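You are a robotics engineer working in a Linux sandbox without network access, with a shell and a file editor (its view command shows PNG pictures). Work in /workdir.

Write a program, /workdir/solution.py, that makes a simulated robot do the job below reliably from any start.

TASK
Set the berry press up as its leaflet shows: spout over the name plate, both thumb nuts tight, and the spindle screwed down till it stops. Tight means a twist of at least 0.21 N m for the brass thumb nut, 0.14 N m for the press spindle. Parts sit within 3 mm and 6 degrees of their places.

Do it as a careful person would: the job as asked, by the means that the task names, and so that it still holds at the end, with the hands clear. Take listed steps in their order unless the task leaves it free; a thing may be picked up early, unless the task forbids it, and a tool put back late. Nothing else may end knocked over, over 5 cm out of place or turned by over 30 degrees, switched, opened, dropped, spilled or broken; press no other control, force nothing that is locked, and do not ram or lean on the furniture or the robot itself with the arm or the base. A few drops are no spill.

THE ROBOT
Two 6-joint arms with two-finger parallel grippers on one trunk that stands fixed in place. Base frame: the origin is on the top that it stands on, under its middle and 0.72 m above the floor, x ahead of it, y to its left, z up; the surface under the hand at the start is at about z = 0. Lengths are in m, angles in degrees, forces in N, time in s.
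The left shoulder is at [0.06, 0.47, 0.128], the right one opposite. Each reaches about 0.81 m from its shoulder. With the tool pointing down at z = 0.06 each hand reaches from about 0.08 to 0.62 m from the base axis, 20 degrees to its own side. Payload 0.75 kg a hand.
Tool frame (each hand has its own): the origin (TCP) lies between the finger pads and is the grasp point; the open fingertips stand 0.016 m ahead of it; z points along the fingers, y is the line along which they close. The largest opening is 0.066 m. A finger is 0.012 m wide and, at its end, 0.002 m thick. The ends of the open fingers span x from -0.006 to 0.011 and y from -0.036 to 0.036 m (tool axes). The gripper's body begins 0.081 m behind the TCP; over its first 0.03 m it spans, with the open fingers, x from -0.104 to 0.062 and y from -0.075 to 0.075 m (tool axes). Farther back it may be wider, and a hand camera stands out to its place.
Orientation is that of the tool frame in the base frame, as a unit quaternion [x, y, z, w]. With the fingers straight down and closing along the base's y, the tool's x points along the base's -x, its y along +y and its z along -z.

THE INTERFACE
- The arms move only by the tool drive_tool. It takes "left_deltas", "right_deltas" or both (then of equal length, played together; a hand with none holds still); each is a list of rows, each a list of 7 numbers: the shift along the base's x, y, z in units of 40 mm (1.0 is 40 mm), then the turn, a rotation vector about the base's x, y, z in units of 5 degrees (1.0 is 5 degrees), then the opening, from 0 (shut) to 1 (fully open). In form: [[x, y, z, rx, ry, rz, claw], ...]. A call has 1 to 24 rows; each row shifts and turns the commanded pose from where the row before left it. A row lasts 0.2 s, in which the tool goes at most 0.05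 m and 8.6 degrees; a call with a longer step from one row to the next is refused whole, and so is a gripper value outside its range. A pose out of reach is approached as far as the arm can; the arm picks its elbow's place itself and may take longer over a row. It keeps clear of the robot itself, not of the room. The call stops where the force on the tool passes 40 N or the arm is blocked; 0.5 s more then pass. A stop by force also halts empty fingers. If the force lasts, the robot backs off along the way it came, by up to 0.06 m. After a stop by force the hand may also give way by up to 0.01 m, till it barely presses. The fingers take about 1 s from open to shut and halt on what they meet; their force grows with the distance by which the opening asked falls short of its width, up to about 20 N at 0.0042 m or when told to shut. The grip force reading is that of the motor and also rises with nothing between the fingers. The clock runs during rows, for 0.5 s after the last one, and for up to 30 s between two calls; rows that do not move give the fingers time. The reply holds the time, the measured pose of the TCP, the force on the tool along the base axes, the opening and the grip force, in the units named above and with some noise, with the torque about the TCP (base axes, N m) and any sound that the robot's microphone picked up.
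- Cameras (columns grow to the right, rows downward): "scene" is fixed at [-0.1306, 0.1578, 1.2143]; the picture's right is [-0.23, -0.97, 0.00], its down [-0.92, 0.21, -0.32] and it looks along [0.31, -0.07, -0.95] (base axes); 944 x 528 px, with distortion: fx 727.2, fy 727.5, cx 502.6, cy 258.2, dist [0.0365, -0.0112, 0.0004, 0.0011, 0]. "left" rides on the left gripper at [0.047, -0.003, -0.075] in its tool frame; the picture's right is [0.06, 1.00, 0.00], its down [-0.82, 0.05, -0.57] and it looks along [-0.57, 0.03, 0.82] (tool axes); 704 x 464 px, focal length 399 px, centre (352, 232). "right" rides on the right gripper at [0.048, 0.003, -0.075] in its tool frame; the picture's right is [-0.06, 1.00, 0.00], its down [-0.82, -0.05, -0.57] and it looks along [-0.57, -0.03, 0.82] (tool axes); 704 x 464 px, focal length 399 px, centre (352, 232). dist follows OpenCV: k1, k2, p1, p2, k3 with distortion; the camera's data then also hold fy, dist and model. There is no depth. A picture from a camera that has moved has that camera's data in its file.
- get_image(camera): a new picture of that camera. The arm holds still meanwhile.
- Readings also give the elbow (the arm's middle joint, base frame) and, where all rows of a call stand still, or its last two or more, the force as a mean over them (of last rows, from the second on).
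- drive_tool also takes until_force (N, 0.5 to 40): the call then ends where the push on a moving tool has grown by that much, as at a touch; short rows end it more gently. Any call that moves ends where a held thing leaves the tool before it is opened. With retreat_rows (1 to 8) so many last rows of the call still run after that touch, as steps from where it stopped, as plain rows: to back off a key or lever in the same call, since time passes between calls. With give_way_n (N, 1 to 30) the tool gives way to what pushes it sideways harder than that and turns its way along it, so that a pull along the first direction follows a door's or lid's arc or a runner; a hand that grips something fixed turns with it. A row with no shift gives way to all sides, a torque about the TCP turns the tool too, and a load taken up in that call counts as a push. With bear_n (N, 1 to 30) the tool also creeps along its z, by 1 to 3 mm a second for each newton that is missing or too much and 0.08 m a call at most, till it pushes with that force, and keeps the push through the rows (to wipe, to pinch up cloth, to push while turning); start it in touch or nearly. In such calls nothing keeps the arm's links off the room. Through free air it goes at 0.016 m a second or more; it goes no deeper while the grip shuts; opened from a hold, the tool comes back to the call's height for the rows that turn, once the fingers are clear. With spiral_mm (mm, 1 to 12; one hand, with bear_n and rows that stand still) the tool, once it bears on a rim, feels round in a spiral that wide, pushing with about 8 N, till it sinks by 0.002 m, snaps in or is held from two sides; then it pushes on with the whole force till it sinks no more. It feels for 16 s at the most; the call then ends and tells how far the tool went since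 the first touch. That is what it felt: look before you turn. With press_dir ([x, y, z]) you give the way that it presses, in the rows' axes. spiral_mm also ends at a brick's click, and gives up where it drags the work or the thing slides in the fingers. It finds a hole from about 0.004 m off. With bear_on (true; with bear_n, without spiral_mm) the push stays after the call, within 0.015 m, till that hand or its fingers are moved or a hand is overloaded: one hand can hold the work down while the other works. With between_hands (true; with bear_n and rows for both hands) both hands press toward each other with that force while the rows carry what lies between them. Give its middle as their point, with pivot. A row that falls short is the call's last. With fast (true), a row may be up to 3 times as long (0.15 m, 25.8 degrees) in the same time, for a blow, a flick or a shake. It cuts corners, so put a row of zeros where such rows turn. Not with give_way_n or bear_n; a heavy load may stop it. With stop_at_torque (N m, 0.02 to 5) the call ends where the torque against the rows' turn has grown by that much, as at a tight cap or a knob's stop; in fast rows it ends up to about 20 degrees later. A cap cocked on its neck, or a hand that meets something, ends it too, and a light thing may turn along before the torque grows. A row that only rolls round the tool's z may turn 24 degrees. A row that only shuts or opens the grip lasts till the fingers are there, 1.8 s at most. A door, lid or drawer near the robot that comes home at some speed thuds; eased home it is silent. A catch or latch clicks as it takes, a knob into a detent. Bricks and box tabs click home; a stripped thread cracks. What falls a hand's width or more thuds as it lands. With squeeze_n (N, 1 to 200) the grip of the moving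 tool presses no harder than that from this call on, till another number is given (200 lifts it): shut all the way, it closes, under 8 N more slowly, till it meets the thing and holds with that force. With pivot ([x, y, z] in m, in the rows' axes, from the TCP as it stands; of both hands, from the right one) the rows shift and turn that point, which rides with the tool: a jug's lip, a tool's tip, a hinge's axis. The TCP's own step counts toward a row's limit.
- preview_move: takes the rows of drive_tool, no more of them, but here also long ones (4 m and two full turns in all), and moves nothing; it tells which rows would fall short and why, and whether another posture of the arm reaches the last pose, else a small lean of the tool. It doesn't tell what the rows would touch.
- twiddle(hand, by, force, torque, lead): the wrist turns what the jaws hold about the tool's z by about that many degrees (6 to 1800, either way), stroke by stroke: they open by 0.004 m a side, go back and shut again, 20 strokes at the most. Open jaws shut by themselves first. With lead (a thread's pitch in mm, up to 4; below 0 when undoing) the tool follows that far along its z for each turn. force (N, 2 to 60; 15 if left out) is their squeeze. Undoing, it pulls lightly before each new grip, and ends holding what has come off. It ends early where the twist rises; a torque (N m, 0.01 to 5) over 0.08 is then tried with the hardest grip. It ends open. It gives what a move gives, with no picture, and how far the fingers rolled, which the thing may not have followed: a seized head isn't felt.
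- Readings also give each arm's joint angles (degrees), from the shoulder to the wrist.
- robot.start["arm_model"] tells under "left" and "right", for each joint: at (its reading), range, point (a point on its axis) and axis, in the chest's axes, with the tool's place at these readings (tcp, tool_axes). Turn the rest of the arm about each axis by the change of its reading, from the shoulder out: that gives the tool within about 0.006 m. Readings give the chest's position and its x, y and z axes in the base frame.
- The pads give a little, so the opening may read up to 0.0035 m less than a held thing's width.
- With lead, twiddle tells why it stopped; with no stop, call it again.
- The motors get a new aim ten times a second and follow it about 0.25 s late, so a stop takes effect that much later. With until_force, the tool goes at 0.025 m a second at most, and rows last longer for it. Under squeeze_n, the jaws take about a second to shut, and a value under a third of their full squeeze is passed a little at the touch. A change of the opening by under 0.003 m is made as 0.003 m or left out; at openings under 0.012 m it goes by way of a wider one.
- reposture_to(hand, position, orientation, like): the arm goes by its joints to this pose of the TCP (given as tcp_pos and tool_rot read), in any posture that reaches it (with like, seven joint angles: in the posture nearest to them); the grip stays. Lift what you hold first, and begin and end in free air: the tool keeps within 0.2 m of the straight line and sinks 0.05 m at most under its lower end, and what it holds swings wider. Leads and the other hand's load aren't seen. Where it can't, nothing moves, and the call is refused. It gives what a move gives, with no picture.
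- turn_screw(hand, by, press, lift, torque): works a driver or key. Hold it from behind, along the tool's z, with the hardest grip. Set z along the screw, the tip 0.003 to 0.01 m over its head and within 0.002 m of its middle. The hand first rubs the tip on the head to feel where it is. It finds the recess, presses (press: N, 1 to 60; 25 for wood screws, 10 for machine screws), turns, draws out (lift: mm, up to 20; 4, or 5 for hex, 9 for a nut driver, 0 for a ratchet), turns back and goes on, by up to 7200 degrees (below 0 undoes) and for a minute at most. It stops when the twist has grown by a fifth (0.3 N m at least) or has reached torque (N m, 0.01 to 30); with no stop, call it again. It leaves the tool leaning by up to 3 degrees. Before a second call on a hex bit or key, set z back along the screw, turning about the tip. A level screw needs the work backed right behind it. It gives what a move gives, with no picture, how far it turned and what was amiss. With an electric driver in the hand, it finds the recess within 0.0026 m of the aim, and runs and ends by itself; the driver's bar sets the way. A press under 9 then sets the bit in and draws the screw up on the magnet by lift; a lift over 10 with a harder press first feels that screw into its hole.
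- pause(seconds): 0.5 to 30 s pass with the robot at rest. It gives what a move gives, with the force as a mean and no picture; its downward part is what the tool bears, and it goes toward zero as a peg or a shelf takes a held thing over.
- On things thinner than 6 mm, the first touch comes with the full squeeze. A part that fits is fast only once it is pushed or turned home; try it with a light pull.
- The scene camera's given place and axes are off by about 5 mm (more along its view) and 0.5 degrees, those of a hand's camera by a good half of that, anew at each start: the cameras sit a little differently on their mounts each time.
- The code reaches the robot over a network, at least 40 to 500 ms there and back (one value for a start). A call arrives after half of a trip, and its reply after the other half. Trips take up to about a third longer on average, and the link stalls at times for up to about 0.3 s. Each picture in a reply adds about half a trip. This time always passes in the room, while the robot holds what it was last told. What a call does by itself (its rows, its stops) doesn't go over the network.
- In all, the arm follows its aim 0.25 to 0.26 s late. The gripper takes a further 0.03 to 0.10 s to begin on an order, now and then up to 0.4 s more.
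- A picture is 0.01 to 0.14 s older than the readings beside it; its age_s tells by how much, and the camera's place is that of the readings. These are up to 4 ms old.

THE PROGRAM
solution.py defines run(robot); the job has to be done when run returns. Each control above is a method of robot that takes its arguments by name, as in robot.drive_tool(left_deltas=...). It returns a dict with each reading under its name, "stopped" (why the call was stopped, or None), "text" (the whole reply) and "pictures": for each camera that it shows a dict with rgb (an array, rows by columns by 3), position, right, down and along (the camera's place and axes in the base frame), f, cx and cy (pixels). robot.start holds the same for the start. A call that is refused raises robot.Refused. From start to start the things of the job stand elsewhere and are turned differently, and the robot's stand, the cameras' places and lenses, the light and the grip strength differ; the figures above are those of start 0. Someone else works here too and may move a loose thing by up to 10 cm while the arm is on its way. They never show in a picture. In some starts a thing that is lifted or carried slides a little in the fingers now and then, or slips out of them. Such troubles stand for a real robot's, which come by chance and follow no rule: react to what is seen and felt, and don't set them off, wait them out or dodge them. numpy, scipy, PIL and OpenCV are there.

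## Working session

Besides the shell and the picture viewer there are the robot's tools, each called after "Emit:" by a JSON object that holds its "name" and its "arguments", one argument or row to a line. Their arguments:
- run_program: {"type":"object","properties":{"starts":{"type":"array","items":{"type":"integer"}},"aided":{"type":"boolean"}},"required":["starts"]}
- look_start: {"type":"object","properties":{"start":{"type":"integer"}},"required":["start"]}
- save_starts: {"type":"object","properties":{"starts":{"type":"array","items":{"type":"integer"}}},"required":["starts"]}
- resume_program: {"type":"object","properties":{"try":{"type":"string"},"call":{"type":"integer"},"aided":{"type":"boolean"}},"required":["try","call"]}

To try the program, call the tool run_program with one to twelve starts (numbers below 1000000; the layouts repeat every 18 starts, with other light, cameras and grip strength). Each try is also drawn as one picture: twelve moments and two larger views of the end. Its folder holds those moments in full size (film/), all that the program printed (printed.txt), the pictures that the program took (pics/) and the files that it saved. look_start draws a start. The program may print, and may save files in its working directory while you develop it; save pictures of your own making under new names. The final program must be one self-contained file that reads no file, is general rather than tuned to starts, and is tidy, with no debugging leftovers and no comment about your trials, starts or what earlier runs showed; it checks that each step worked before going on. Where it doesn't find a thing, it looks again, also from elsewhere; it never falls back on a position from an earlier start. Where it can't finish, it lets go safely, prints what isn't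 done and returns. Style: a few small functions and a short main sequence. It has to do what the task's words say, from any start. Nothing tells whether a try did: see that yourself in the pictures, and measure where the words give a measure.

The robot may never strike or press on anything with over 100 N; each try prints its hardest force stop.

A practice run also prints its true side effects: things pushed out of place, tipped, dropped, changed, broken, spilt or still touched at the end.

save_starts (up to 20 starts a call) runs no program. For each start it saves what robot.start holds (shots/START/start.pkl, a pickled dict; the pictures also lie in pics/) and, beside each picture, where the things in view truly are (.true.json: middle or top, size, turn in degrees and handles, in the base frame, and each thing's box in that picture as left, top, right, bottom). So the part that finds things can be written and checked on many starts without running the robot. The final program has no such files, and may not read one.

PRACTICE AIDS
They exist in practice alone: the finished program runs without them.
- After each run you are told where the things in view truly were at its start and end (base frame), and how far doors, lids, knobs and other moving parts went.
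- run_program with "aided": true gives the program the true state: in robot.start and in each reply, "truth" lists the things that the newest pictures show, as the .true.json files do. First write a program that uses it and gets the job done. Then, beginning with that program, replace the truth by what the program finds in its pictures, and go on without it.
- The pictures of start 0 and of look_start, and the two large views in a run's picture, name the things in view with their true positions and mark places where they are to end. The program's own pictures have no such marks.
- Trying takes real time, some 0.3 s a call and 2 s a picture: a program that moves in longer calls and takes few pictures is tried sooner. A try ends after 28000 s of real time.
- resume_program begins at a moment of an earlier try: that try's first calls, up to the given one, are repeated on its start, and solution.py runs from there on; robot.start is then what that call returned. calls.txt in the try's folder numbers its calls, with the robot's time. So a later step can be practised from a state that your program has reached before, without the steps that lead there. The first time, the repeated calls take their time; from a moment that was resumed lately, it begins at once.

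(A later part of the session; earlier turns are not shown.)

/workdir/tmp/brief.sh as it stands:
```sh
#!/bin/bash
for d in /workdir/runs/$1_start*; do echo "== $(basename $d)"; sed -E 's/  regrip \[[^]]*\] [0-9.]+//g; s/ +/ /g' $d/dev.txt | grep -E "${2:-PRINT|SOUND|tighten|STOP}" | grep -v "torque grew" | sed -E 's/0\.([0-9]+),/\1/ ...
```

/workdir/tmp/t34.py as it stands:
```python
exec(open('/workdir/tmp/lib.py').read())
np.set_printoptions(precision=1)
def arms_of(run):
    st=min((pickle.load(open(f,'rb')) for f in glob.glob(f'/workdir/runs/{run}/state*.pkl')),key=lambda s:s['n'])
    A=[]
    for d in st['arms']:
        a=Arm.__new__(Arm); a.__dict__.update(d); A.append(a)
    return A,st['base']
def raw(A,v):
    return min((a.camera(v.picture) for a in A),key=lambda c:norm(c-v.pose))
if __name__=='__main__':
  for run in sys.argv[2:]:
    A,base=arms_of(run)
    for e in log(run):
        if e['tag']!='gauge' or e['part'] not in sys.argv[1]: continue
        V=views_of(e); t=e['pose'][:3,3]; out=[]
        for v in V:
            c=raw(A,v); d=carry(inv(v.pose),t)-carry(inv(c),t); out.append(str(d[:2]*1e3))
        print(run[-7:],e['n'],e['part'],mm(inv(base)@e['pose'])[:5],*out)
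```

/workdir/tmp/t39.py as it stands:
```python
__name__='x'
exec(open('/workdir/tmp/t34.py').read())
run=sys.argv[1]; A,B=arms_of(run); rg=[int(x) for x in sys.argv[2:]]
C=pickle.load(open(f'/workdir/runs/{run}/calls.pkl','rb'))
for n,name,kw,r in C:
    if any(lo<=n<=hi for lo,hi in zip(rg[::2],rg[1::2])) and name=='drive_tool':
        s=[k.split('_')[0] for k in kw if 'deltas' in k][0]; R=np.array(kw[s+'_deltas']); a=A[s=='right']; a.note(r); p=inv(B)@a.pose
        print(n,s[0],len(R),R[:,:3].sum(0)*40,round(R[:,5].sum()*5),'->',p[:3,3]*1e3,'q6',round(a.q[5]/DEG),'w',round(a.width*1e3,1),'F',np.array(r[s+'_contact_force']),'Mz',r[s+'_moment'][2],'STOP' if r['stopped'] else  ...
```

Emit:
{"name": "run_program", "arguments": {
  "starts": [131,132,133,134,135,136,137,138,139,140,141,142]
}}

```text
start 131: the program ran to its end; ended at 1799 s after 1131 calls; force stops 0; side effects: none; picture: runs/067_start131/film.png
truly, at the start (base frame, m): juice pan middle [0.158, 0.201, 0.013], turned -124.0 degrees; slatted press drum middle [0.255, 0.43, 0.038], turned -90.0 degrees; pressing plate middle [0.431, 0.355, 0.018], turned -103.0 degrees; pressure block middle [0.451, 0.158, 0.02], turned -81.0 degrees; red yoke middle [0.116, -0.214, 0.012], turned -91.0 degrees; oak column middle [0.346, -0.251, 0.082], turned -93.0 degrees; oak column middle [0.343, -0.311, 0.082], turned -93.0 degrees; press spindle middle [0.338, -0.396, 0.047], turned -93.0 degrees; brass thumb nut middle [0.257, -0.187, 0.008], turned -114.0 degrees; brass thumb nut middle [0.176, -0.301, 0.008], turned -80.0 degrees; spindle holder middle [0.342, -0.326, 0.023], turned -93.0 degrees; carousel leaflet middle [0.502, -0.428, 0.133], turned 85.0 degrees
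truly, at the end (base frame, m): juice pan middle [0.256, 0.017, 0.037], turned -97.0 degrees; slatted press drum middle [0.271, 0.017, 0.066], turned -163.0 degrees; pressing plate middle [0.271, 0.016, 0.096], turned -125.0 degrees; pressure block middle [0.27, 0.016, 0.11], turned -96.0 degrees; red yoke middle [0.271, 0.015, 0.148], turned -95.0 degrees; oak column middle [0.262, -0.072, 0.08], turned -1.0 degrees; oak column middle [0.279, 0.104, 0.08], turned -112.0 degrees; press spindle middle [0.271, 0.015, 0.174], turned -49.0 degrees; brass thumb nut middle [0.263, -0.072, 0.162], turned 168.0 degrees; brass thumb nut middle [0.279, 0.103, 0.162], turned 19.0 degrees; spindle holder middle [0.342, -0.326, 0.023], turned -93.0 degrees
Trying again: the drum slipped out of the fingers.
Trying again: the plate slipped out of the fingers.
Trying again: the plate slipped out of the fingers.
Trying again: the plate slipped out of the fingers.

start 132: the program ran to its end; ended at 1899 s after 1028 calls; force stops 0; side effects: none; picture: runs/067_start132/film.png
truly, at the start (base frame, m): juice pan middle [0.137, 0.166, 0.013], turned -91.0 degrees; slatted press drum middle [0.216, 0.419, 0.038], turned -119.0 degrees; pressing plate middle [0.303, 0.22, 0.018], turned -99.0 degrees; pressure block middle [0.439, 0.134, 0.02], turned -124.0 degrees; red yoke middle [0.133, -0.23, 0.012], turned -111.0 degrees; oak column middle [0.324, -0.256, 0.082], turned -106.0 degrees; oak column middle [0.307, -0.314, 0.082], turned -106.0 degrees; press spindle middle [0.283, -0.396, 0.047], turned -106.0 degrees; brass thumb nut middle [0.257, -0.172, 0.008], turned -111.0 degrees; brass thumb nut middle [0.227, -0.242, 0.008], turned -132.0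 degrees; carousel leaflet middle [0.471, -0.45, 0.133], turned 83.0 degrees; spindle holder middle [0.303, -0.329, 0.023], turned -106.0 degrees; green cross middle [0.656, -0.413, 0.006], turned 128.0 degrees; sheep turntable middle [0.677, -0.255, 0.084], turned 83.0 degrees
truly, at the end (base frame, m): juice pan middle [0.241, 0.004, 0.037], turned -98.0 degrees; slatted press drum middle [0.257, 0.002, 0.066], turned -168.0 degrees; pressing plate middle [0.257, 0.002, 0.096], turned -105.0 degrees; pressure block middle [0.257, 0.002, 0.11], turned -97.0 degrees; red yoke middle [0.258, 0.002, 0.148], turned -97.0 degrees; oak column middle [0.268, 0.09, 0.08], turned -86.0 degrees; oak column middle [0.246, -0.085, 0.08], turned -131.0 degrees; press spindle middle [0.258, 0.002, 0.174], turned -114.0 degrees; brass thumb nut middle [0.246, -0.085, 0.162], turned -15.0 degrees; brass thumb nut middle [0.269, 0.089, 0.162], turned -101.0 degrees; spindle holder middle [0.303, -0.329, 0.023], turned -106.0 degrees
Trying again: the column was not found.

start 133: the program ran to its end; ended at 1904 s after 1042 calls; force stops 0; side effects: none; picture: runs/067_start133/film.png
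truly, at the start (base frame, m): juice pan middle [0.119, 0.168, 0.013], turned -114.0 degrees; slatted press drum middle [0.282, 0.393, 0.038], turned -123.0 degrees; pressing plate middle [0.381, 0.367, 0.018], turned -91.0 degrees; pressure block middle [0.35, 0.163, 0.02], turned -52.0 degrees; red yoke middle [0.1, -0.171, 0.012], turned -103.0 degrees; oak column middle [0.34, -0.237, 0.082], turned -87.0 degrees; oak column middle [0.343, -0.296, 0.082], turned -87.0 degrees; press spindle middle [0.347, -0.381, 0.047], turned -87.0 degrees; brass thumb nut middle [0.24, -0.217, 0.008], turned -90.0 degrees; brass thumb nut middle [0.18, -0.286, 0.008], turned -67.0 degrees; spindle holder middle [0.343, -0.311, 0.023], turned -87.0 degrees; carousel leaflet middle [0.528, -0.417, 0.133], turned 90.0 degrees
truly, at the end (base frame, m): juice pan middle [0.24, 0.002, 0.037], turned -91.0 degrees; slatted press drum middle [0.255, 0.003, 0.066], turned 163.0 degrees; pressing plate middle [0.255, 0.002, 0.096], turned -106.0 degrees; pressure block middle [0.254, 0.002, 0.11], turned 1.0 degrees; red yoke middle [0.255, 0.001, 0.148], turned -90.0 degrees; oak column middle [0.256, -0.085, 0.08], turned -11.0 degrees; oak column middle [0.255, 0.09, 0.08], turned -116.0 degrees; press spindle middle [0.255, 0.001, 0.174], turned -45.0 degrees; brass thumb nut middle [0.256, -0.086, 0.162], turned -40.0 degrees; brass thumb nut middle [0.255, 0.09, 0.162], turned -104.0 degrees; spindle holder middle [0.344, -0.311, 0.023], turned -87.0 degrees

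start 134: the program ran to its end; ended at 1834 s after 955 calls; force stops 0; side effects: none; picture: runs/067_start134/film.png
truly, at the start (base frame, m): juice pan middle [0.149, 0.177, 0.013], turned -126.0 degrees; slatted press drum middle [0.279, 0.394, 0.038], turned -112.0 degrees; pressing plate middle [0.4, 0.315, 0.018], turned -95.0 degrees; pressure block middle [0.359, 0.107, 0.02], turned -65.0 degrees; red yoke middle [0.119, -0.133, 0.012], turned -61.0 degrees; oak column middle [0.31, -0.303, 0.082], turned -98.0 degrees; oak column middle [0.302, -0.363, 0.082], turned -98.0 degrees; press spindle middle [0.291, -0.447, 0.047], turned -98.0 degrees; brass thumb nut middle [0.24, -0.199, 0.008], turned -71.0 degrees; brass thumb nut middle [0.215, -0.273, 0.008], turned -88.0 degrees; spindle holder middle [0.3, -0.378, 0.023], turned -98.0 degrees; carousel leaflet middle [0.471, -0.463, 0.133], turned 83.0 degrees
truly, at the end (base frame, m): juice pan middle [0.235, -0.014, 0.037], turned -97.0 degrees; slatted press drum middle [0.25, -0.015, 0.066], turned -163.0 degrees; pressing plate middle [0.251, -0.015, 0.096], turned -120.0 degrees; pressure block middle [0.251, -0.015, 0.11], turned 84.0 degrees; red yoke middle [0.25, -0.014, 0.148], turned -97.0 degrees; oak column middle [0.26, 0.072, 0.08], turned -45.0 degrees; oak column middle [0.239, -0.102, 0.08], turned -60.0 degrees; press spindle middle [0.25, -0.014, 0.174], turned -52.0 degrees; brass thumb nut middle [0.26, 0.073, 0.162], turned -101.0 degrees; brass thumb nut middle [0.24, -0.102, 0.162], turned -42.0 degrees; spindle holder middle [0.297, -0.379, 0.023], turned -98.0 degrees
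Trying again: the nut is not under the hand.

start 135: the program ran to its end; ended at 1815 s after 945 calls; force stops 0; side effects: none; picture: runs/067_start135/film.png
truly, at the start (base frame, m): juice pan middle [0.155, 0.226, 0.013], turned -116.0 degrees; slatted press drum middle [0.287, 0.374, 0.038], turned -110.0 degrees; pressing plate middle [0.419, 0.268, 0.018], turned -120.0 degrees; pressure block middle [0.399, 0.167, 0.02], turned -112.0 degrees; red yoke middle [0.078, -0.231, 0.012], turned -76.0 degrees; oak column middle [0.278, -0.31, 0.082], turned -115.0 degrees; oak column middle [0.253, -0.364, 0.082], turned -115.0 degrees; press spindle middle [0.217, -0.441, 0.047], turned -115.0 degrees; brass thumb nut middle [0.315, -0.181, 0.008], turned -124.0 degrees; brass thumb nut middle [0.168, -0.317, 0.008], turned -125.0 degrees; spindle holder middle [0.247, -0.378, 0.023], turned -115.0 degrees; carousel leaflet middle [0.387, -0.519, 0.133], turned 76.0 degrees; press leaflet middle [0.608, 0.291, 0.133], turned -104.0 degrees
truly, at the end (base frame, m): juice pan middle [0.211, -0.043, 0.037], turned -104.0 degrees; slatted press drum middle [0.226, -0.046, 0.066], turned -154.0 degrees; pressing plate middle [0.225, -0.047, 0.096], turned -133.0 degrees; pressure block middle [0.225, -0.047, 0.11], turned -103.0 degrees; red yoke middle [0.226, -0.046, 0.148], turned -104.0 degrees; oak column middle [0.204, -0.132, 0.08], turned -38.0 degrees; oak column middle [0.247, 0.04, 0.08], turned -128.0 degrees; press spindle middle [0.226, -0.046, 0.174], turned -103.0 degrees; brass thumb nut middle [0.205, -0.131, 0.162], turned -16.0 degrees; brass thumb nut middle [0.247, 0.04, 0.162], turned -94.0 degrees; spindle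 holder middle [0.247, -0.38, 0.023], turned -115.0 degrees; carousel leaflet middle [0.387, -0.519, 0.133], turned 76.0 degrees

start 136: the program ran to its end; ended at 1586 s after 1021 calls; force stops 0; side effects: none; picture: runs/067_start136/film.png
truly, at the start (base frame, m): juice pan middle [0.177, 0.225, 0.013], turned -115.0 degrees; slatted press drum middle [0.231, 0.439, 0.038], turned -70.0 degrees; pressing plate middle [0.355, 0.37, 0.018], turned -96.0 degrees; pressure block middle [0.439, 0.102, 0.02], turned -60.0 degrees; red yoke middle [0.1, -0.119, 0.012], turned -76.0 degrees; oak column middle [0.287, -0.228, 0.082], turned -88.0 degrees; oak column middle [0.289, -0.288, 0.082], turned -88.0 degrees; press spindle middle [0.292, -0.373, 0.047], turned -88.0 degrees; brass thumb nut middle [0.346, -0.138, 0.008], turned -115.0 degrees; brass thumb nut middle [0.128, -0.282, 0.008], turned -88.0 degrees; spindle holder middle [0.29, -0.303, 0.023], turned -88.0 degrees; press leaflet middle [0.614, 0.37, 0.133], turned -101.0 degrees
truly, at the end (base frame, m): juice pan middle [0.237, 0.015, 0.037], turned -101.0 degrees; slatted press drum middle [0.251, 0.011, 0.066], turned -123.0 degrees; pressing plate middle [0.253, 0.01, 0.096], turned -135.0 degrees; pressure block middle [0.253, 0.01, 0.11], turned -11.0 degrees; red yoke middle [0.253, 0.011, 0.148], turned -101.0 degrees; oak column middle [0.268, 0.097, 0.08], turned -22.0 degrees; oak column middle [0.236, -0.076, 0.08], turned -7.0 degrees; press spindle middle [0.253, 0.011, 0.174], turned -71.0 degrees; brass thumb nut middle [0.236, -0.076, 0.162], turned -48.0 degrees; brass thumb nut middle [0.269, 0.097, 0.162], turned 177.0 degrees; spindle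 holder middle [0.29, -0.303, 0.023], turned -88.0 degrees; carousel leaflet middle [0.441, -0.452, 0.133], turned 79.0 degrees
Trying again: the block was not found.

start 137: the program ran to its end; ended at 1811 s after 1027 calls; force stops 0; side effects: none; picture: runs/067_start137/film.png
truly, at the start (base frame, m): juice pan middle [0.192, 0.155, 0.013], turned -97.0 degrees; slatted press drum middle [0.279, 0.376, 0.038], turned -113.0 degrees; pressing plate middle [0.395, 0.247, 0.018], turned -86.0 degrees; pressure block middle [0.36, 0.131, 0.02], turned -112.0 degrees; red yoke middle [0.083, -0.216, 0.012], turned -80.0 degrees; oak column middle [0.305, -0.301, 0.082], turned -110.0 degrees; oak column middle [0.284, -0.358, 0.082], turned -110.0 degrees; press spindle middle [0.255, -0.438, 0.047], turned -110.0 degrees; brass thumb nut middle [0.208, -0.27, 0.008], turned -65.0 degrees; brass thumb nut middle [0.184, -0.335, 0.008], turned -72.0 degrees; spindle holder middle [0.279, -0.372, 0.023], turned -110.0 degrees; carousel leaflet middle [0.435, -0.514, 0.133], turned 79.0 degrees; press leaflet middle [0.62, 0.305, 0.133], turned -101.0 degrees
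truly, at the end (base frame, m): juice pan middle [0.239, -0.044, 0.037], turned -103.0 degrees; slatted press drum middle [0.253, -0.049, 0.066], turned 167.0 degrees; pressing plate middle [0.253, -0.049, 0.096], turned -112.0 degrees; pressure block middle [0.253, -0.049, 0.11], turned -101.0 degrees; red yoke middle [0.252, -0.049, 0.148], turned -102.0 degrees; oak column middle [0.271, 0.037, 0.08], turned -61.0 degrees; oak column middle [0.235, -0.135, 0.08], turned -75.0 degrees; press spindle middle [0.252, -0.049, 0.174], turned -100.0 degrees; brass thumb nut middle [0.236, -0.135, 0.162], turned -20.0 degrees; brass thumb nut middle [0.271, 0.038, 0.162], turned -15.0 degrees; spindle holder middle [0.279, -0.372, 0.023], turned -110.0 degrees; carousel leaflet middle [0.435, -0.514, 0.133], turned 79.0 degrees

start 138: the program ran to its end; ended at 1867 s after 1069 calls; force stops 0; side effects: none; picture: runs/067_start138/film.png
truly, at the start (base frame, m): juice pan middle [0.107, 0.227, 0.013], turned -105.0 degrees; slatted press drum middle [0.234, 0.434, 0.038], turned -72.0 degrees; pressing plate middle [0.372, 0.339, 0.018], turned -87.0 degrees; pressure block middle [0.37, 0.22, 0.02], turned -45.0 degrees; red yoke middle [0.121, -0.177, 0.012], turned -94.0 degrees; oak column middle [0.366, -0.192, 0.082], turned -86.0 degrees; oak column middle [0.37, -0.252, 0.082], turned -86.0 degrees; press spindle middle [0.377, -0.337, 0.047], turned -86.0 degrees; brass thumb nut middle [0.296, -0.234, 0.008], turned -72.0 degrees; brass thumb nut middle [0.28, -0.178, 0.008], turned -72.0 degrees; spindle holder middle [0.371, -0.267, 0.023], turned -86.0 degrees; press leaflet middle [0.529, 0.438, 0.133], turned -88.0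 degrees
truly, at the end (base frame, m): juice pan middle [0.237, 0.011, 0.037], turned -89.0 degrees; slatted press drum middle [0.253, 0.01, 0.066], turned -162.0 degrees; pressing plate middle [0.252, 0.01, 0.096], turned -88.0 degrees; pressure block middle [0.252, 0.01, 0.11], turned 2.0 degrees; red yoke middle [0.252, 0.01, 0.148], turned -89.0 degrees; oak column middle [0.25, 0.098, 0.08], turned -23.0 degrees; oak column middle [0.254, -0.078, 0.08], turned -53.0 degrees; press spindle middle [0.252, 0.01, 0.174], turned -58.0 degrees; brass thumb nut middle [0.25, 0.098, 0.162], turned -6.0 degrees; brass thumb nut middle [0.255, -0.078, 0.162], turned 22.0 degrees; spindle holder middle [0.37, -0.268, 0.023], turned -86.0 degrees
Trying again: the pan is not under the hand.

start 139: the program ran to its end; ended at 1773 s after 1036 calls; force stops 0; side effects: none; picture: runs/067_start139/film.png
truly, at the start (base frame, m): juice pan middle [0.258, 0.221, 0.013], turned -75.0 degrees; slatted press drum middle [0.275, 0.453, 0.038], turned -97.0 degrees; pressing plate middle [0.413, 0.379, 0.018], turned -117.0 degrees; pressure block middle [0.407, 0.13, 0.02], turned -95.0 degrees; red yoke middle [0.153, -0.245, 0.012], turned -110.0 degrees; oak column middle [0.337, -0.246, 0.082], turned -96.0 degrees; oak column middle [0.33, -0.306, 0.082], turned -96.0 degrees; press spindle middle [0.321, -0.39, 0.047], turned -96.0 degrees; brass thumb nut middle [0.207, -0.107, 0.008], turned -104.0 degrees; brass thumb nut middle [0.244, -0.263, 0.008], turned -127.0 degrees; spindle holder middle [0.328, -0.321, 0.023], turned -96.0 degrees; carousel leaflet middle [0.488, -0.427, 0.133], turned 84.0 degrees
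truly, at the end (base frame, m): juice pan middle [0.25, 0.024, 0.037], turned -96.0 degrees; slatted press drum middle [0.267, 0.022, 0.066], turned -180.0 degrees; pressing plate middle [0.266, 0.021, 0.096], turned -156.0 degrees; pressure block middle [0.266, 0.022, 0.11], turned -97.0 degrees; red yoke middle [0.265, 0.02, 0.148], turned -96.0 degrees; oak column middle [0.256, -0.066, 0.08], turned -72.0 degrees; oak column middle [0.276, 0.109, 0.08], turned -117.0 degrees; press spindle middle [0.265, 0.02, 0.174], turned -96.0 degrees; brass thumb nut middle [0.256, -0.066, 0.162], turned -73.0 degrees; brass thumb nut middle [0.276, 0.108, 0.162], turned -73.0 degrees; spindle holder middle [0.327, -0.322, 0.023], turned -96.0 degrees
Trying again: the drum slipped out of the fingers.

start 140: the program ran to its end; ended at 1671 s after 969 calls; force stops 0; side effects: none; picture: runs/067_start140/film.png
truly, at the start (base frame, m): juice pan middle [0.209, 0.195, 0.013], turned -94.0 degrees; slatted press drum middle [0.29, 0.416, 0.038], turned -115.0 degrees; pressing plate middle [0.377, 0.361, 0.018], turned -104.0 degrees; pressure block middle [0.343, 0.258, 0.02], turned -96.0 degrees; red yoke middle [0.193, -0.24, 0.012], turned -75.0 degrees; oak column middle [0.38, -0.222, 0.082], turned -98.0 degrees; oak column middle [0.371, -0.282, 0.082], turned -98.0 degrees; press spindle middle [0.359, -0.366, 0.047], turned -98.0 degrees; brass thumb nut middle [0.285, -0.199, 0.008], turned -92.0 degrees; brass thumb nut middle [0.276, -0.329, 0.008], turned -91.0 degrees; spindle holder middle [0.369, -0.297, 0.023], turned -98.0 degrees; carousel leaflet middle [0.534, -0.405, 0.133], turned 90.0 degrees
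truly, at the end (base frame, m): juice pan middle [0.247, 0.016, 0.037], turned -91.0 degrees; slatted press drum middle [0.262, 0.015, 0.066], turned 162.0 degrees; pressing plate middle [0.262, 0.015, 0.096], turned -119.0 degrees; pressure block middle [0.262, 0.015, 0.11], turned -90.0 degrees; red yoke middle [0.262, 0.016, 0.148], turned -90.0 degrees; oak column middle [0.262, -0.073, 0.08], turned -69.0 degrees; oak column middle [0.262, 0.103, 0.08], turned -128.0 degrees; press spindle middle [0.262, 0.016, 0.174], turned -91.0 degrees; brass thumb nut middle [0.262, -0.073, 0.162], turned -46.0 degrees; brass thumb nut middle [0.262, 0.103, 0.162], turned -4.0 degrees; spindle holder middle [0.368, -0.297, 0.023], turned -98.0 degrees

start 141: the program ran to its end; ended at 1623 s after 982 calls; force stops 0; side effects: none; picture: runs/067_start141/film.png
truly, at the start (base frame, m): juice pan middle [0.125, 0.211, 0.013], turned -128.0 degrees; slatted press drum middle [0.277, 0.366, 0.038], turned -110.0 degrees; pressing plate middle [0.377, 0.256, 0.018], turned -105.0 degrees; pressure block middle [0.396, 0.085, 0.02], turned -89.0 degrees; red yoke middle [0.006, -0.25, 0.012], turned -108.0 degrees; oak column middle [0.26, -0.241, 0.082], turned -116.0 degrees; oak column middle [0.234, -0.295, 0.082], turned -116.0 degrees; press spindle middle [0.197, -0.371, 0.047], turned -116.0 degrees; brass thumb nut middle [0.142, -0.176, 0.008], turned -66.0 degrees; brass thumb nut middle [0.113, -0.291, 0.008], turned -105.0 degrees; carousel leaflet middle [0.362, -0.494, 0.133], turned 77.0 degrees; spindle holder middle [0.227, -0.308, 0.023], turned -116.0 degrees; sheep turntable middle [0.585, -0.318, 0.084], turned 77.0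 degrees; green cross middle [0.55, -0.474, 0.006], turned 122.0 degrees; press leaflet middle [0.563, 0.322, 0.133], turned -103.0 degrees
truly, at the end (base frame, m): juice pan middle [0.173, -0.023, 0.037], turned -102.0 degrees; slatted press drum middle [0.189, -0.025, 0.066], turned -130.0 degrees; pressing plate middle [0.19, -0.025, 0.096], turned -118.0 degrees; pressure block middle [0.191, -0.025, 0.11], turned -102.0 degrees; red yoke middle [0.189, -0.025, 0.148], turned -103.0 degrees; oak column middle [0.209, 0.062, 0.08], turned -41.0 degrees; oak column middle [0.17, -0.11, 0.08], turned -82.0 degrees; press spindle middle [0.189, -0.025, 0.174], turned -100.0 degrees; brass thumb nut middle [0.209, 0.061, 0.162], turned -36.0 degrees; brass thumb nut middle [0.17, -0.11, 0.162], turned -105.0 degrees; spindle holder middle [0.227, -0.309, 0.023], turned -116.0 degrees; carousel leaflet middle [0.362, -0.494, 0.133], turned 77.0 degrees

start 142: the program ran to its end; ended at 1674 s after 1024 calls; force stops 0; side effects: none; picture: runs/067_start142/film.png
truly, at the start (base frame, m): juice pan middle [0.151, 0.215, 0.013], turned -130.0 degrees; slatted press drum middle [0.299, 0.382, 0.038], turned -85.0 degrees; pressing plate middle [0.406, 0.25, 0.018], turned -100.0 degrees; pressure block middle [0.403, 0.166, 0.02], turned -101.0 degrees; red yoke middle [0.062, -0.202, 0.012], turned -86.0 degrees; oak column middle [0.301, -0.254, 0.082], turned -103.0 degrees; oak column middle [0.288, -0.313, 0.082], turned -103.0 degrees; press spindle middle [0.269, -0.396, 0.047], turned -103.0 degrees; brass thumb nut middle [0.211, -0.21, 0.008], turned -85.0 degrees; brass thumb nut middle [0.16, -0.219, 0.008], turned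 -96.0 degrees; spindle holder middle [0.284, -0.327, 0.023], turned -103.0 degrees; carousel leaflet middle [0.442, -0.491, 0.133], turned 82.0 degrees
truly, at the end (base frame, m): juice pan middle [0.219, -0.034, 0.037], turned -99.0 degrees; slatted press drum middle [0.235, -0.037, 0.066], turned -148.0 degrees; pressing plate middle [0.235, -0.038, 0.096], turned -100.0 degrees; pressure block middle [0.234, -0.037, 0.11], turned -97.0 degrees; red yoke middle [0.233, -0.037, 0.148], turned -98.0 degrees; oak column middle [0.247, 0.051, 0.08], turned -70.0 degrees; oak column middle [0.221, -0.122, 0.08], turned -68.0 degrees; press spindle middle [0.233, -0.037, 0.174], turned -98.0 degrees; brass thumb nut middle [0.221, -0.123, 0.162], turned -8.0 degrees; brass thumb nut middle [0.247, 0.051, 0.162], turned -13.0 degrees; spindle holder middle [0.284, -0.327, 0.023], turned -103.0 degrees; carousel leaflet middle [0.442, -0.491, 0.133], turned 82.0 degrees
```

```bash
cd /workdir; cp -r src src_067; tmp/brief.sh 067 "PRINT|SOUND|STOP" 150; for d in runs/067_start*; do echo $(basename $d) $(grep -oE "tighten [0-9.]+|TURNED -?[0-9]+" $d/dev.txt | sed 's/tighten //; s/TURNED /T/'); done; grep -B3 -A6 "was not found" runs/067_start132/dev.txt runs/067_start136/dev.txt | cut -d/ -f3- | cut -c1-260
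```

```text
== 067_start131
[127 211s] STOP drive_tool stopped in row 9 (left hand): the held thing left the tool; 
[127 211s] SOUND ['heard: thud']
[127 211s] PRINT Trying again: the drum slipped out of the fingers.
[244 378s] STOP drive_tool stopped in row 8 (left hand): the held thing left the tool; 
[244 378s] SOUND ['heard: thud']
[244 378s] PRINT Trying again: the plate slipped out of the fingers.
[274 420s] STOP drive_tool stopped in row 1 (left hand): the held thing left the tool; 
[274 420s] PRINT Trying again: the plate slipped out of the fingers.
[310 470s] STOP drive_tool stopped in row 1 (left hand): the held thing left the tool; 
[310 470s] PRINT Trying again: the plate slipped out of the fingers.
== 067_start132
[399 692s] PRINT Trying again: the column was not found.
== 067_start133
== 067_start134
[538 968s] PRINT Trying again: the nut is not under the hand.
== 067_start135
== 067_start136
[239 357s] PRINT Trying again: the block was not found.
== 067_start137
== 067_start138
[54 112s] PRINT Trying again: the pan is not under the hand.
== 067_start139
[124 217s] STOP drive_tool stopped in row 4 (left hand): the held thing left the tool; 
[124 217s] PRINT Trying again: the drum slipped out of the fingers.
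== 067_start140
== 067_start141
== 067_start142
067_start131 0.36 0.37 T-2178 0.34 0.38 T2158 0.42 0.54 T-1438
067_start132 0.35 0.34 T-2174 0.42 0.34 T2190 0.42 0.37 T-1454
067_start133 0.35 0.33 T-2211 0.34 0.33 T2174 0.57 0.58 T-1438
067_start134 0.33 0.39 T-2154 0.34 0.33 T2148 0.47 0.42 T1439
067_start135 0.33 0.33 T-2165 0.36 0.36 T2161 0.59 0.58 T1440
067_start136 0.33 0.33 T-2188 0.33 0.34 T2193 0.33 0.6 T-1453
067_start137 0.34 0.28 T-2214 0.29 0.32 T2226 0.51 0.37 T1438
067_start138 0.33 0.33 T-2194 0.32 0.33 T2207 0.36 0.45 T-1452
067_start139 0.34 0.33 T-2164 0.36 0.33 T2174 0.42 0.58 T-1439
067_start140 0.34 0.35 T-2159 0.36 0.36 T2158 0.54 0.33 T-1438
067_start141 0.35 0.33 T-2203 0.36 0.35 T2161 0.52 0.58 T1438
067_start142 0.36 0.34 T-2179 0.38 0.37 T2157 0.61 0.33 T1438
dev.txt-[387 667s] gauge column moved [-0.4  0.5 -0.2 -0.2  0.2 -0. ] at [-0.6 88.1 21.8 -0.3  0.1 45. ] 0.9
dev.txt-[390 678s] PLACED column [-0.6 88.1 21.8 -0.3  0.1 45. ] []
dev.txt-[399 692s] survey column:(313 -310 0.62),(346 -245 0.38),(307 -335 0.36) yoke:(135 -230 1.09),(94 -336 0.54),(179 -116 0.44) nut:(230 -241 1.06),(260 -171 1.03),(139 -222 0.66) spindle:(288 -395 0.84),(293 -352 0.20),(316 -271 0.19)
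dev.txt:[399 692s] PRINT Trying again: the column was not found.
dev.txt-[411 714s] survey column:(310 -314 0.88),(326 -275 0.24),(340 -243 0.19) yoke:(157 -175 0.66),(108 -299 0.43) nut:(260 -171 1.07),(229 -241 1.06),(141 -231 0.60) spindle:(289 -398 0.55),(313 -345 0.13)
dev.txt-[414 722s] close [-0.9 -0.5  0.5  0.1 -0.  -0. ] 0.9
dev.txt-[414 722s] plan column 1.9 tilt 45 yaws 60 38
dev.txt-[417 728s] pre-grasp [ 0.4  0.2 -0.7  0.2  0.2  0. ] 0.82
dev.txt-[424 738s] gripped 0.0186
dev.txt-[434 756s] gauge column moved [ 1.9 -1.8  2.1 -0.3 -0.9  0. ] at [  2.2 -87.4 195.2   0.1  -0.5  44.3] 0.9
--
dev.txt-[227 337s] gauge plate moved [ 0.8  0.7 -0.2  1.2  0.3  0. ] at [  0.4  -0.3  78.3   1.2  -0.2 -45. ] 0.66
dev.txt-[230 346s] PLACED plate [  0.4  -0.3  78.3   1.2  -0.2 -45. ] []
dev.txt-[239 357s] survey block:(285 -153 0.56),(345 -33 0.45),(494 426 0.44)
dev.txt:[239 357s] PRINT Trying again: the block was not found.
dev.txt-[251 372s] survey block:(438 107 0.84),(255 -166 0.58),(506 397 0.42)
dev.txt-[254 379s] close [ 1.2 -1.1 -2.  -0.1  0.   0.3] 0.85
dev.txt-[254 379s] plan block 0.86 tilt 15 yaws -59 -10
dev.txt-[257 382s] pre-grasp [ 0.6 -0.  -0.7 -0.1 -0.1 -0.3] 0.86
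dev.txt-[261 387s] gripped 0.0411
dev.txt-[271 402s] gauge block moved [-0.4 -0.1  2.1 -0.2 -0.5 -0.8] at [ -1.1  -0.9 195.4  -0.2  -0.5  -0.8] 0.8
```

```bash
cd /workdir && cat src/e_find.py
```

```text
# ---------------------------------------------------------------- finding things

CAMERA_SPREAD = [0.001] * 3 + [0.25 * DEG] * 3
CELL = 0.002
GRID = np.stack(np.meshgrid(np.arange(-0.12, 0.66, CELL), np.arange(-0.7, 0.7, CELL), indexing="ij"), -1)


def colours(views, z):
    """The logarithms of the colours of the cells of the plane at height z, in each view."""
    plane = np.dstack([GRID, np.full(GRID.shape[:2], z)])
    return np.log([view.sample(view.project(plane)) for view in views])


def mean_of_views(values):
    return np.float32(np.nansum(values, axis=0) / np.maximum(np.isfinite(values).sum(0), 1))


def likeness(views, z, tint):
    """How much each cell of the plane at height z looks like the tint."""
    red, green, blue = colours(views, z).transpose(3, 0, 1, 2)
    alike = 1
    for value, (low, high) in zip((red - green, blue - green, green), tint):
        alike = alike * np.clip(0.5 + np.minimum(value - low, high - value) / 0.12, 0, 1)
    return mean_of_views(alike)


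def stamp(outline, yaw, half):
    cells = carry(spin(yaw), np.c_[outline, 0 * outline[:, 0]])[:, 1::-1] / CELL + half
    return cv2.fillPoly(np.zeros((2 * half + 1,) * 2, np.float32), [(cells * 16).round().astype(np.int32)], 1, shift=4)


def peaks(scores, yaws, count, zone, apart):
    """The best poses within the zone, given a map of scores for each yaw, each with its score."""
    best, turn = np.max(scores, axis=0) * zone, np.argmax(scores, axis=0)
    found = []
    for _ in range(count):
        cell = np.unravel_index(best.argmax(), best.shape)
        found.append((frame((*GRID[cell], 0), (0, 0, yaws[turn[cell]])), best[cell]))
        best[norm(GRID - GRID[cell], axis=-1) < apart] = -1
    return found


def patches(alike, outline, yaws, count, zone):
    """The poses at which a patch of this outline stands out most."""
    scores = []
    for yaw in yaws:
        inside = stamp(outline, yaw, int(norm(outline, axis=1).max() / CELL) + 8)
        border = cv2.dilate(inside, np.ones((11, 11))) - cv2.dilate(inside, np.ones((3, 3)))
        scores.append(cv2.filter2D(alike, -1, inside / inside.sum() - border / border.sum()))
    return peaks(scores, yaws, count, zone, 0.015 + abs(outline).max())


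def cubes(views, count, zone):
    """The poses at which edges enclose the top of a tumbled block, which has the table's own tint."""
    slopes = np.gradient(colours(views, CUBE.face_z), axis=(1, 2))
    paper = cv2.blur(likeness(views, CUBE.face_z, PAPER), (45, 45))
    yaws, sides = np.arange(0, 360, 10) * DEG, []
    for yaw in yaws:
        across, along = norm(np.tensordot(np.float32(spin(-yaw)[:2, :2]), slopes, 1), axis=-1)
        side = stamp(CUBE.face[:2] * (1, 0.9), yaw, 16)
        sides.append(cv2.filter2D(mean_of_views(np.clip((across - along) / 0.06, 0.1, 1)), -1, side / side.sum()))
    return peaks(np.prod(np.split(np.abs(sides), 4), axis=0) ** 0.25 - 0.6 * paper, yaws, count, zone, 0.02)


def evidence(edges, views, pose, reach=0.0):
    """How clearly the edges in sight show at this pose, from 0 to 1."""
    seen = [np.full(12, 0.015)]
    for view in views:
        eye = carry(inv(pose), view.pose[:3, 3])
        strength = contrast(view, pose, edges(eye), max(1, round(reach * view.picture["f"] / norm(eye))))[3]
        seen.append(strength[np.isfinite(strength).all(1)].max(1))
    return np.clip(np.concatenate(seen) / 0.035, 0, 1).mean()


def refine(edges, views, pose, about, spread, reach=0.005, base=None):
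    """Fits a pose to its edges; spread is how far it may shift and turn in the frame about.

    Given the base's pose, the cameras are corrected too, so that the part is measured against the base.
    """
    def unpack(x):
        cameras = [view.pose @ frame(c[:3], c[3:]) for view, c in zip(views, np.resize(x[6:], (len(views), 6)))]
        at = about @ frame(x[:3], x[3:6]) @ inv(about) @ pose
        return ([(view, camera, edges, at) for view, camera in zip(views, cameras)]
                + [(view, camera, base_edges, base) for view, camera in zip(behind, cameras)])

    def residuals(x):
        return np.concatenate([misfit(view, at, found, camera) for (view, camera, _, at), found in zip(unpack(x), matches)])

    behind = [copy.copy(view).hide_thing(edges, pose) for view in views if base is not None]
    spread = np.r_[spread, np.tile(CAMERA_SPREAD, len(behind))]
    x = np.zeros(len(spread))
    for share in (1, 0.6, 0.35, 0.2):
        matches = []
        for view, camera, model, at in unpack(x):
            eye = carry(inv(at), camera[:3, 3])
            matches.append(match(view, view.pose @ inv(camera) @ at, model(eye), max(2.5, share * reach * view.picture["f"] / norm(eye))))
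        x = solve(residuals, x, spread, noise=0.6 + 2.5 * share, rounds=2)
    for view, camera, _, at in unpack(x)[:len(views)]:
        view.pose = camera
    return at


def locate(edges, views, guesses, spread, about=None):
    """Refines the first guess and the most promising others; gives the best pose and its evidence."""
    guesses = guesses[:1] + sorted(guesses[1:], key=lambda pose: -evidence(edges, views, pose, 0.002))[:4]
    poses = [refine(edges, views, pose, pose if about is None else about, np.array(spread)) for pose in guesses]
    return max(((pose, evidence(edges, views, pose)) for pose in poses), key=lambda found: found[1] + 0.02 * (found[0] is poses[0]))


def around(pose, reach, step, yaws=(0,)):
    shifts = sorted(np.arange(-reach, reach + step / 2, step), key=abs)
    return [frame((x, y, 0)) @ pose @ spin(yaw) for x in shifts for y in shifts for yaw in sorted(yaws, key=abs)]


def standing(part, views, pose, reach):
    """Fits a part that stands upright within this reach of a pose, turned any way."""
    spread = (0.01, 0.01, 0.0012, 0.002, 0.002, 0.1)
    shifted, _ = locate(part.edges, views, around(pose, reach, 0.003), spread)
    return locate(part.edges, views, [at @ spin(yaw) for at in (shifted, pose) for yaw in part.yaws], spread)


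def search(part, views, zone):
    """The poses in the zone at which such a part seems to stand, with their merit by edges and tint, the best first."""
    if part is CUBE:
        candidates = cubes(views, 6, zone)
    else:
        yaws = YOKE.yaws if part in (YOKE, ROLLED_NUT) else [0]
        candidates = patches(likeness(views, part.rest + part.face_z, part.tint), part.face, yaws, 6, zone)
    found = []
    for pose, score in candidates:
        if score > 0.2:
            pose = raised(pose, part.rest)
            best_views = sorted(views, key=lambda view: -evidence(part.edges, [view], pose, 0.004))[:3]
            pose, clear = standing(part, best_views, pose, 0.003 + part.face[:, 0].max() / 7)
            found.append((pose, clear + 0.5 * (score - 0.65)))
    return sorted(found, key=lambda entry: -entry[1])


def rough_base(arms, view, yaws):
    """The best green patch of the base's shape that both arms reach, with its score."""
    shared = np.all([norm(GRID - arm.shoulder[:2], axis=-1) < 0.7 for arm in arms], axis=0)
    return patches(likeness([view], 0.018, BASE_GREEN), BASE_OUTLINE, yaws, 1, shared)[0]


def fingertip_edges():
    """The outline of the open fingertips in the tool frame."""
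    edges = []
    for side in (-1, 1):
        far, near, back = (np.array([x, side * y, TIP]) for x, y in ((-0.0012, 0.033), (0.0087, 0.033), (0.0087, 0.035)))
        for ends in ((far + np.outer((0.015, 0.002), (-0.165, 0, -1))), far + np.outer((0.15, 0.85), near - far),
                     back + np.outer((0.002, 0.015), (0.266, side * 0.2, -1))):
            edges.append(line(*ends[::-side], 6, DARK))
    return np.vstack(edges)


def finger_view(views):
    """The median of a hand's pictures, in which the room is washed out and the dark fingers stay."""
    view = View(dict(views[0].picture, rgb=np.median([v.picture["rgb"] for v in views], axis=0)))
    view.rgb = np.clip(view.rgb.mean(-1, keepdims=True), 0.35, 0.5).repeat(3, axis=-1)
    return view


def agreement(edges, views, pose):
    """The share of the edges in sight that are found within a pixel of their places."""
    matches = [match(view, pose, edges(carry(inv(pose), view.pose[:3, 3])), 2.5) for view in views]
    close = sum((abs(misfit(view, pose, found)) < 1).sum() for view, found in zip(views, matches))
    return close / max(sum(found[3] for found in matches), 1)


def calibrate(arms, views, base):
    """Fits the joint offsets and the camera mounts to pictures of the base and the fingertips.

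    Gives the base's pose, or None if the pictures do not agree.
    """
    per_arm = np.r_[np.array([1, 1, 1, 3, 3, 4]) * DEG, [0.003] * 3, [0.3 * DEG] * 3, 0.002, 0.002, 0.003, [0.35 * DEG] * 2]
    spread = np.r_[0.05, 0.05, 0.2, per_arm, per_arm]
    albums = [[view for taker, view in views if taker is arm] for arm in arms]
    fingers = [finger_view(album) for album in albums]

    def adopt(x):
        for arm, view, own in zip(arms, fingers, x[3:].reshape(2, -1)):
            arm.offsets, arm.mount = own[:6].copy(), frame(own[6:9], own[9:12])
            arm.stand = frame(arm.shoulder + own[12:15], (*own[15:], 0)) @ frame(-arm.shoulder)
            view.pose = arm.lens @ arm.mount
        for arm, view in views:
            view.pose = arm.camera(view.picture)
        return base @ frame((x[0], x[1], 0), (0, 0, x[2]))

    def residuals(x):
        pose = adopt(x)
        return np.concatenate([misfit(view, pose, found) for (_, view), found in zip(views, matches)]
                              + [misfit(view, np.eye(4), found) for view, found in zip(fingers, tips)])

    x = np.zeros(len(spread))
    adopt(x)
    seen_at = [rough_base(arms, view, heading(base) + np.arange(-16, 17, 2) * DEG)[0] for _, view in views]
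    for reach, edges in zip((16, 12, 6, 8, 5, 3, 2.5), [slab_edges] * 3 + [base_edges] * 4):
        matches = [match(view, pose, edges(carry(inv(pose), view.pose[:3, 3])), reach)
                   for (_, view), pose in zip(views, seen_at)]
        tips = [match(view, np.eye(4), fingertip_edges(), 2.5 * reach) for view in fingers]
        x = solve(residuals, x, spread, noise=reach / 4, rounds=8 if reach > 12 else 3)
        seen_at = [adopt(x)] * len(views)
    if all(agreement(slab_edges, album, seen_at[0]) + agreement(rod_edges, album, seen_at[0]) > 0.9 for album in albums):
        return seen_at[0]
    adopt(0 * x)
    return None
```

```bash
cd /workdir && awk -F'[][ ]' '$2>=112 && $2<=390' runs/067_start131/dev.txt | grep -vE "lower|survey" | cut -c1-150; python3 tmp/t39.py 067_start131 266 276 | cut -c1-200;  python3 tmp/t39.py 067_start131 302 311 | cut -c1-200
```

```text
[114 192s] close [ 0.5 -0.4  0.  -0.1 -0.1 -0. ] 0.78
[114 192s] plan drum 0.1 tilt 15 yaws -1 -73
[117 196s] pre-grasp [-0.7  0.4 -0.8 -0.1 -0.2 -0.3] 0.76
[122 203s] gripped 0.007
[127 211s] STOP drive_tool stopped in row 9 (left hand): the held thing left the tool; the commanded pose is now the measured one
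[127 211s] SOUND ['heard: thud']
[127 211s] PRINT Trying again: the drum slipped out of the fingers.
[142 236s] close [ 0.5 -0.8 -0.3 -0.1 -0.  -0.1] 0.79
[142 236s] plan drum 0.1 tilt 15 yaws -39 -73
[145 239s] pre-grasp [-0.3  0.6 -1.   0.3  0.  -0.1] 0.77
[151 247s] gripped 0.007
[161 263s] gauge drum moved [-0.6  1.9  0.7  0.3 -0.9 -0.9] at [   6.6    1.1  192.9   -0.8   -0.4 -158.1] 0.82
[168 274s] gauge drum moved [ 0.3 -1.3 -0.6 -0.   0.1 -0.1] at [  -0.7    0.4   72.    -0.1   -0.2 -158.4] 0.8
[182 289s] gauge drum moved [-0.3  1.3  0.2  0.4 -0.1 -2. ] at [   1.7   -1.7   26.2    0.1   -0.6 -160.4] 0.8
[194 304s] gauge drum moved [ 0.3  0.8 -0.6  0.3 -0.1 -0.6] at [   1.1   -1.9   26.3    0.1   -0.7 -159.1] 0.8
[206 318s] gauge drum moved [-0.  -0.2  0.1 -0.  -0.   0.2] at [   0.1    0.9   26.3   -0.2   -0.2 -157.6] 0.78
[217 332s] gauge drum moved [ 0.1 -0.7 -0.5  0.2 -0.2 -0.4] at [   0.2    0.8   25.8   -0.2   -0.3 -157.9] 0.8
[220 341s] PLACED drum [   0.2    0.8   25.8   -0.2   -0.3 -157.9] []
[232 360s] close [ 0.6 -0.4 -0.8 -0.  -0.  -0. ] 0.77
[232 360s] plan plate 0.45 tilt 15 yaws -45 -50
[235 365s] pre-grasp [-0.2  0.1 -0.4  0.1 -0.1 -0. ] 0.72
[239 370s] gripped 0.0206
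[244 378s] STOP drive_tool stopped in row 8 (left hand): the held thing left the tool; the commanded pose is now the measured one
[244 378s] SOUND ['heard: thud']
[244 378s] PRINT Trying again: the plate slipped out of the fingers.
[263 407s] close [ 0.2 -0.3  0.6 -0.1 -0.  -0. ] 0.8
[263 407s] plan plate 0.43 tilt 15 yaws -31 -50
[266 410s] pre-grasp [ 0.1 -0.  -0.5 -0.   0.1  0. ] 0.68
[270 416s] gripped 0.0206
[274 420s] STOP drive_tool stopped in row 1 (left hand): the held thing left the tool; the commanded pose is now the measured one
[274 420s] PRINT Trying again: the plate slipped out of the fingers.
[296 455s] close [ 0.7 -0.8 -0.7 -0.1 -0.  -0. ] 0.81
[296 455s] plan plate 0.43 tilt 15 yaws -30 -50
[299 458s] pre-grasp [-0.   0.1 -0.   0.   0.2  0. ] 0.71
[306 467s] gripped 0.0203
[310 470s] STOP drive_tool stopped in row 1 (left hand): the held thing left the tool; the commanded pose is now the measured one
[310 470s] PRINT Trying again: the plate slipped out of the fingers.
[330 502s] close [ 0.5 -0.7 -0.7 -0.1 -0.1  0. ] 0.79
[330 502s] plan plate 0.43 tilt 15 yaws -30 -50
[333 505s] pre-grasp [-0.   0.1  0.2  0.   0.2  0.1] 0.74
[341 515s] gripped 0.0203
[351 530s] gauge plate moved [ 2.   0.  -0.3 -0.2 -0.1  0. ] at [  3.3  -1.7 192.2  -0.3   0.1 -44.9] 0.63
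[358 540s] gauge plate moved [-0.4 -0.1 -1.1  0.2  0.   0.1] at [  0.1   1.3 124.3   0.2  -0.  -44.7] 0.68
[373 556s] gauge plate moved [-0.2  0.4  1.   0.8  0.1 -0. ] at [ -1.4   0.   78.7   1.    0.  -44.8] 0.65
[384 570s] gauge plate moved [-0.6 -0.9  0.2  1.2 -0.5 -0.6] at [ -1.    0.1  78.7   0.9  -1.  -45.6] 0.69
[387 579s] PLACED plate [ -1.    0.1  78.7   0.9  -1.  -45.6] []
267 l 3 [0. 0. 0.] 0 -> [ 98.4 255.4  70.7] q6 -6 w 40.0 F [ 0.6 -0.3  2.1] Mz 0.06 
268 l 2 [ -1.8  -0.6 -17.3] 0 -> [ 97.6 255.5  55. ] q6 -6 w 40.0 F [0.6 0.3 1.6] Mz 0.03 
269 l 2 [ -1.2  -0.1 -24.2] 0 -> [ 96.1 255.   30.9] q6 -7 w 40.0 F [1.1 0.2 1.7] Mz 0.02 
270 l 3 [0. 0. 0.] 0 -> [ 95.9 254.8  29.3] q6 -7 w 20.6 F [-0.3  0.1  1.3] Mz 0.01 
271 l 2 [ 4.6 -3.9 22.7] 0 -> [ 94.  254.   34.2] q6 -7 w 20.6 F [-0.3 -0.3 -4.1] Mz -0.01 
272 l 2 [ 2.5  2.4 13.3] 0 -> [ 96.  255.7  47.6] q6 -7 w 20.6 F [ 0.2 -0.3 -3.9] Mz 0.02 
273 l 2 [-2.  -2.8 11.8] 0 -> [ 95.7 254.9  60.6] q6 -6 w 22.0 F [ 0.5  0.4 -2.4] Mz -0.01 
274 l 8 [ -4.8   4.2 165.3] 1 -> [ 95.7 254.6  61.1] q6 -6 w 0.0 F [ 0.2 -0.6 -3.5] Mz -0.05 STOP
275 l 3 [0. 0. 0.] 0 -> [ 95.7 254.   60.9] q6 -6 w 40.0 F [-0.1 -0.9 -0.1] Mz 0.01 
276 l 2 [ 2.1 -1.4 16. ] 0 -> [ 96.1 254.4  65.6] q6 -6 w 40.0 F [ 0.9 -0.8 -2.4] Mz -0.01 
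302 l 2 [ -1.7  -2.7 -23. ] -1 -> [ 97.2 251.8  31.5] q6 -7 w 40.0 F [ 0.2 -0.4  1. ] Mz 0.01 
303 l 2 [ 0.6  0.4 12.4] 1 -> [ 95.2 251.8  30.5] q6 -9 w 40.0 F [ 2.9 -2.1 -1.7] Mz -0.02 
304 l 2 [ 1.6 -0.   1.2] 0 -> [ 95.2 252.3  30.5] q6 -8 w 40.0 F [ 3.6 -2.1 -0.3] Mz 0.02 
305 l 2 [ 1.7  0.5 -8.8] 0 -> [ 95.  253.1  30.9] q6 -8 w 40.0 F [-2.8  0.9 -1. ] Mz -0.03 
306 l 3 [0. 0. 0.] 0 -> [ 95.8 253.4  31.6] q6 -8 w 20.3 F [-2.2  1.8  2.4] Mz 0.03 
307 l 2 [ 2.6 -1.7 21.8] 0 -> [ 95.6 253.5  38.2] q6 -8 w 20.3 F [ 0.1  0.5 -3.3] Mz 0.0 
308 l 2 [-0.1  0.2 11.4] 0 -> [ 95.3 253.6  49.8] q6 -8 w 20.3 F [ 0.4  0.3 -2.9] Mz -0.02 
309 l 2 [ 0.1  0.  11.9] 0 -> [ 95.9 253.2  63.1] q6 -8 w 17.1 F [-0.9  0.4 -3.5] Mz -0.04 
310 l 8 [ -6.9   1.1 162.2] 0 -> [ 95.7 253.3  63.5] q6 -8 w 0.0 F [ 0.4 -0.4 -2.4] Mz -0.03 STOP
311 l 3 [0. 0. 0.] 0 -> [ 95.6 252.8  63.4] q6 -7 w 40.0 F [-0.7 -0.4  0. ] Mz -0.03 
```

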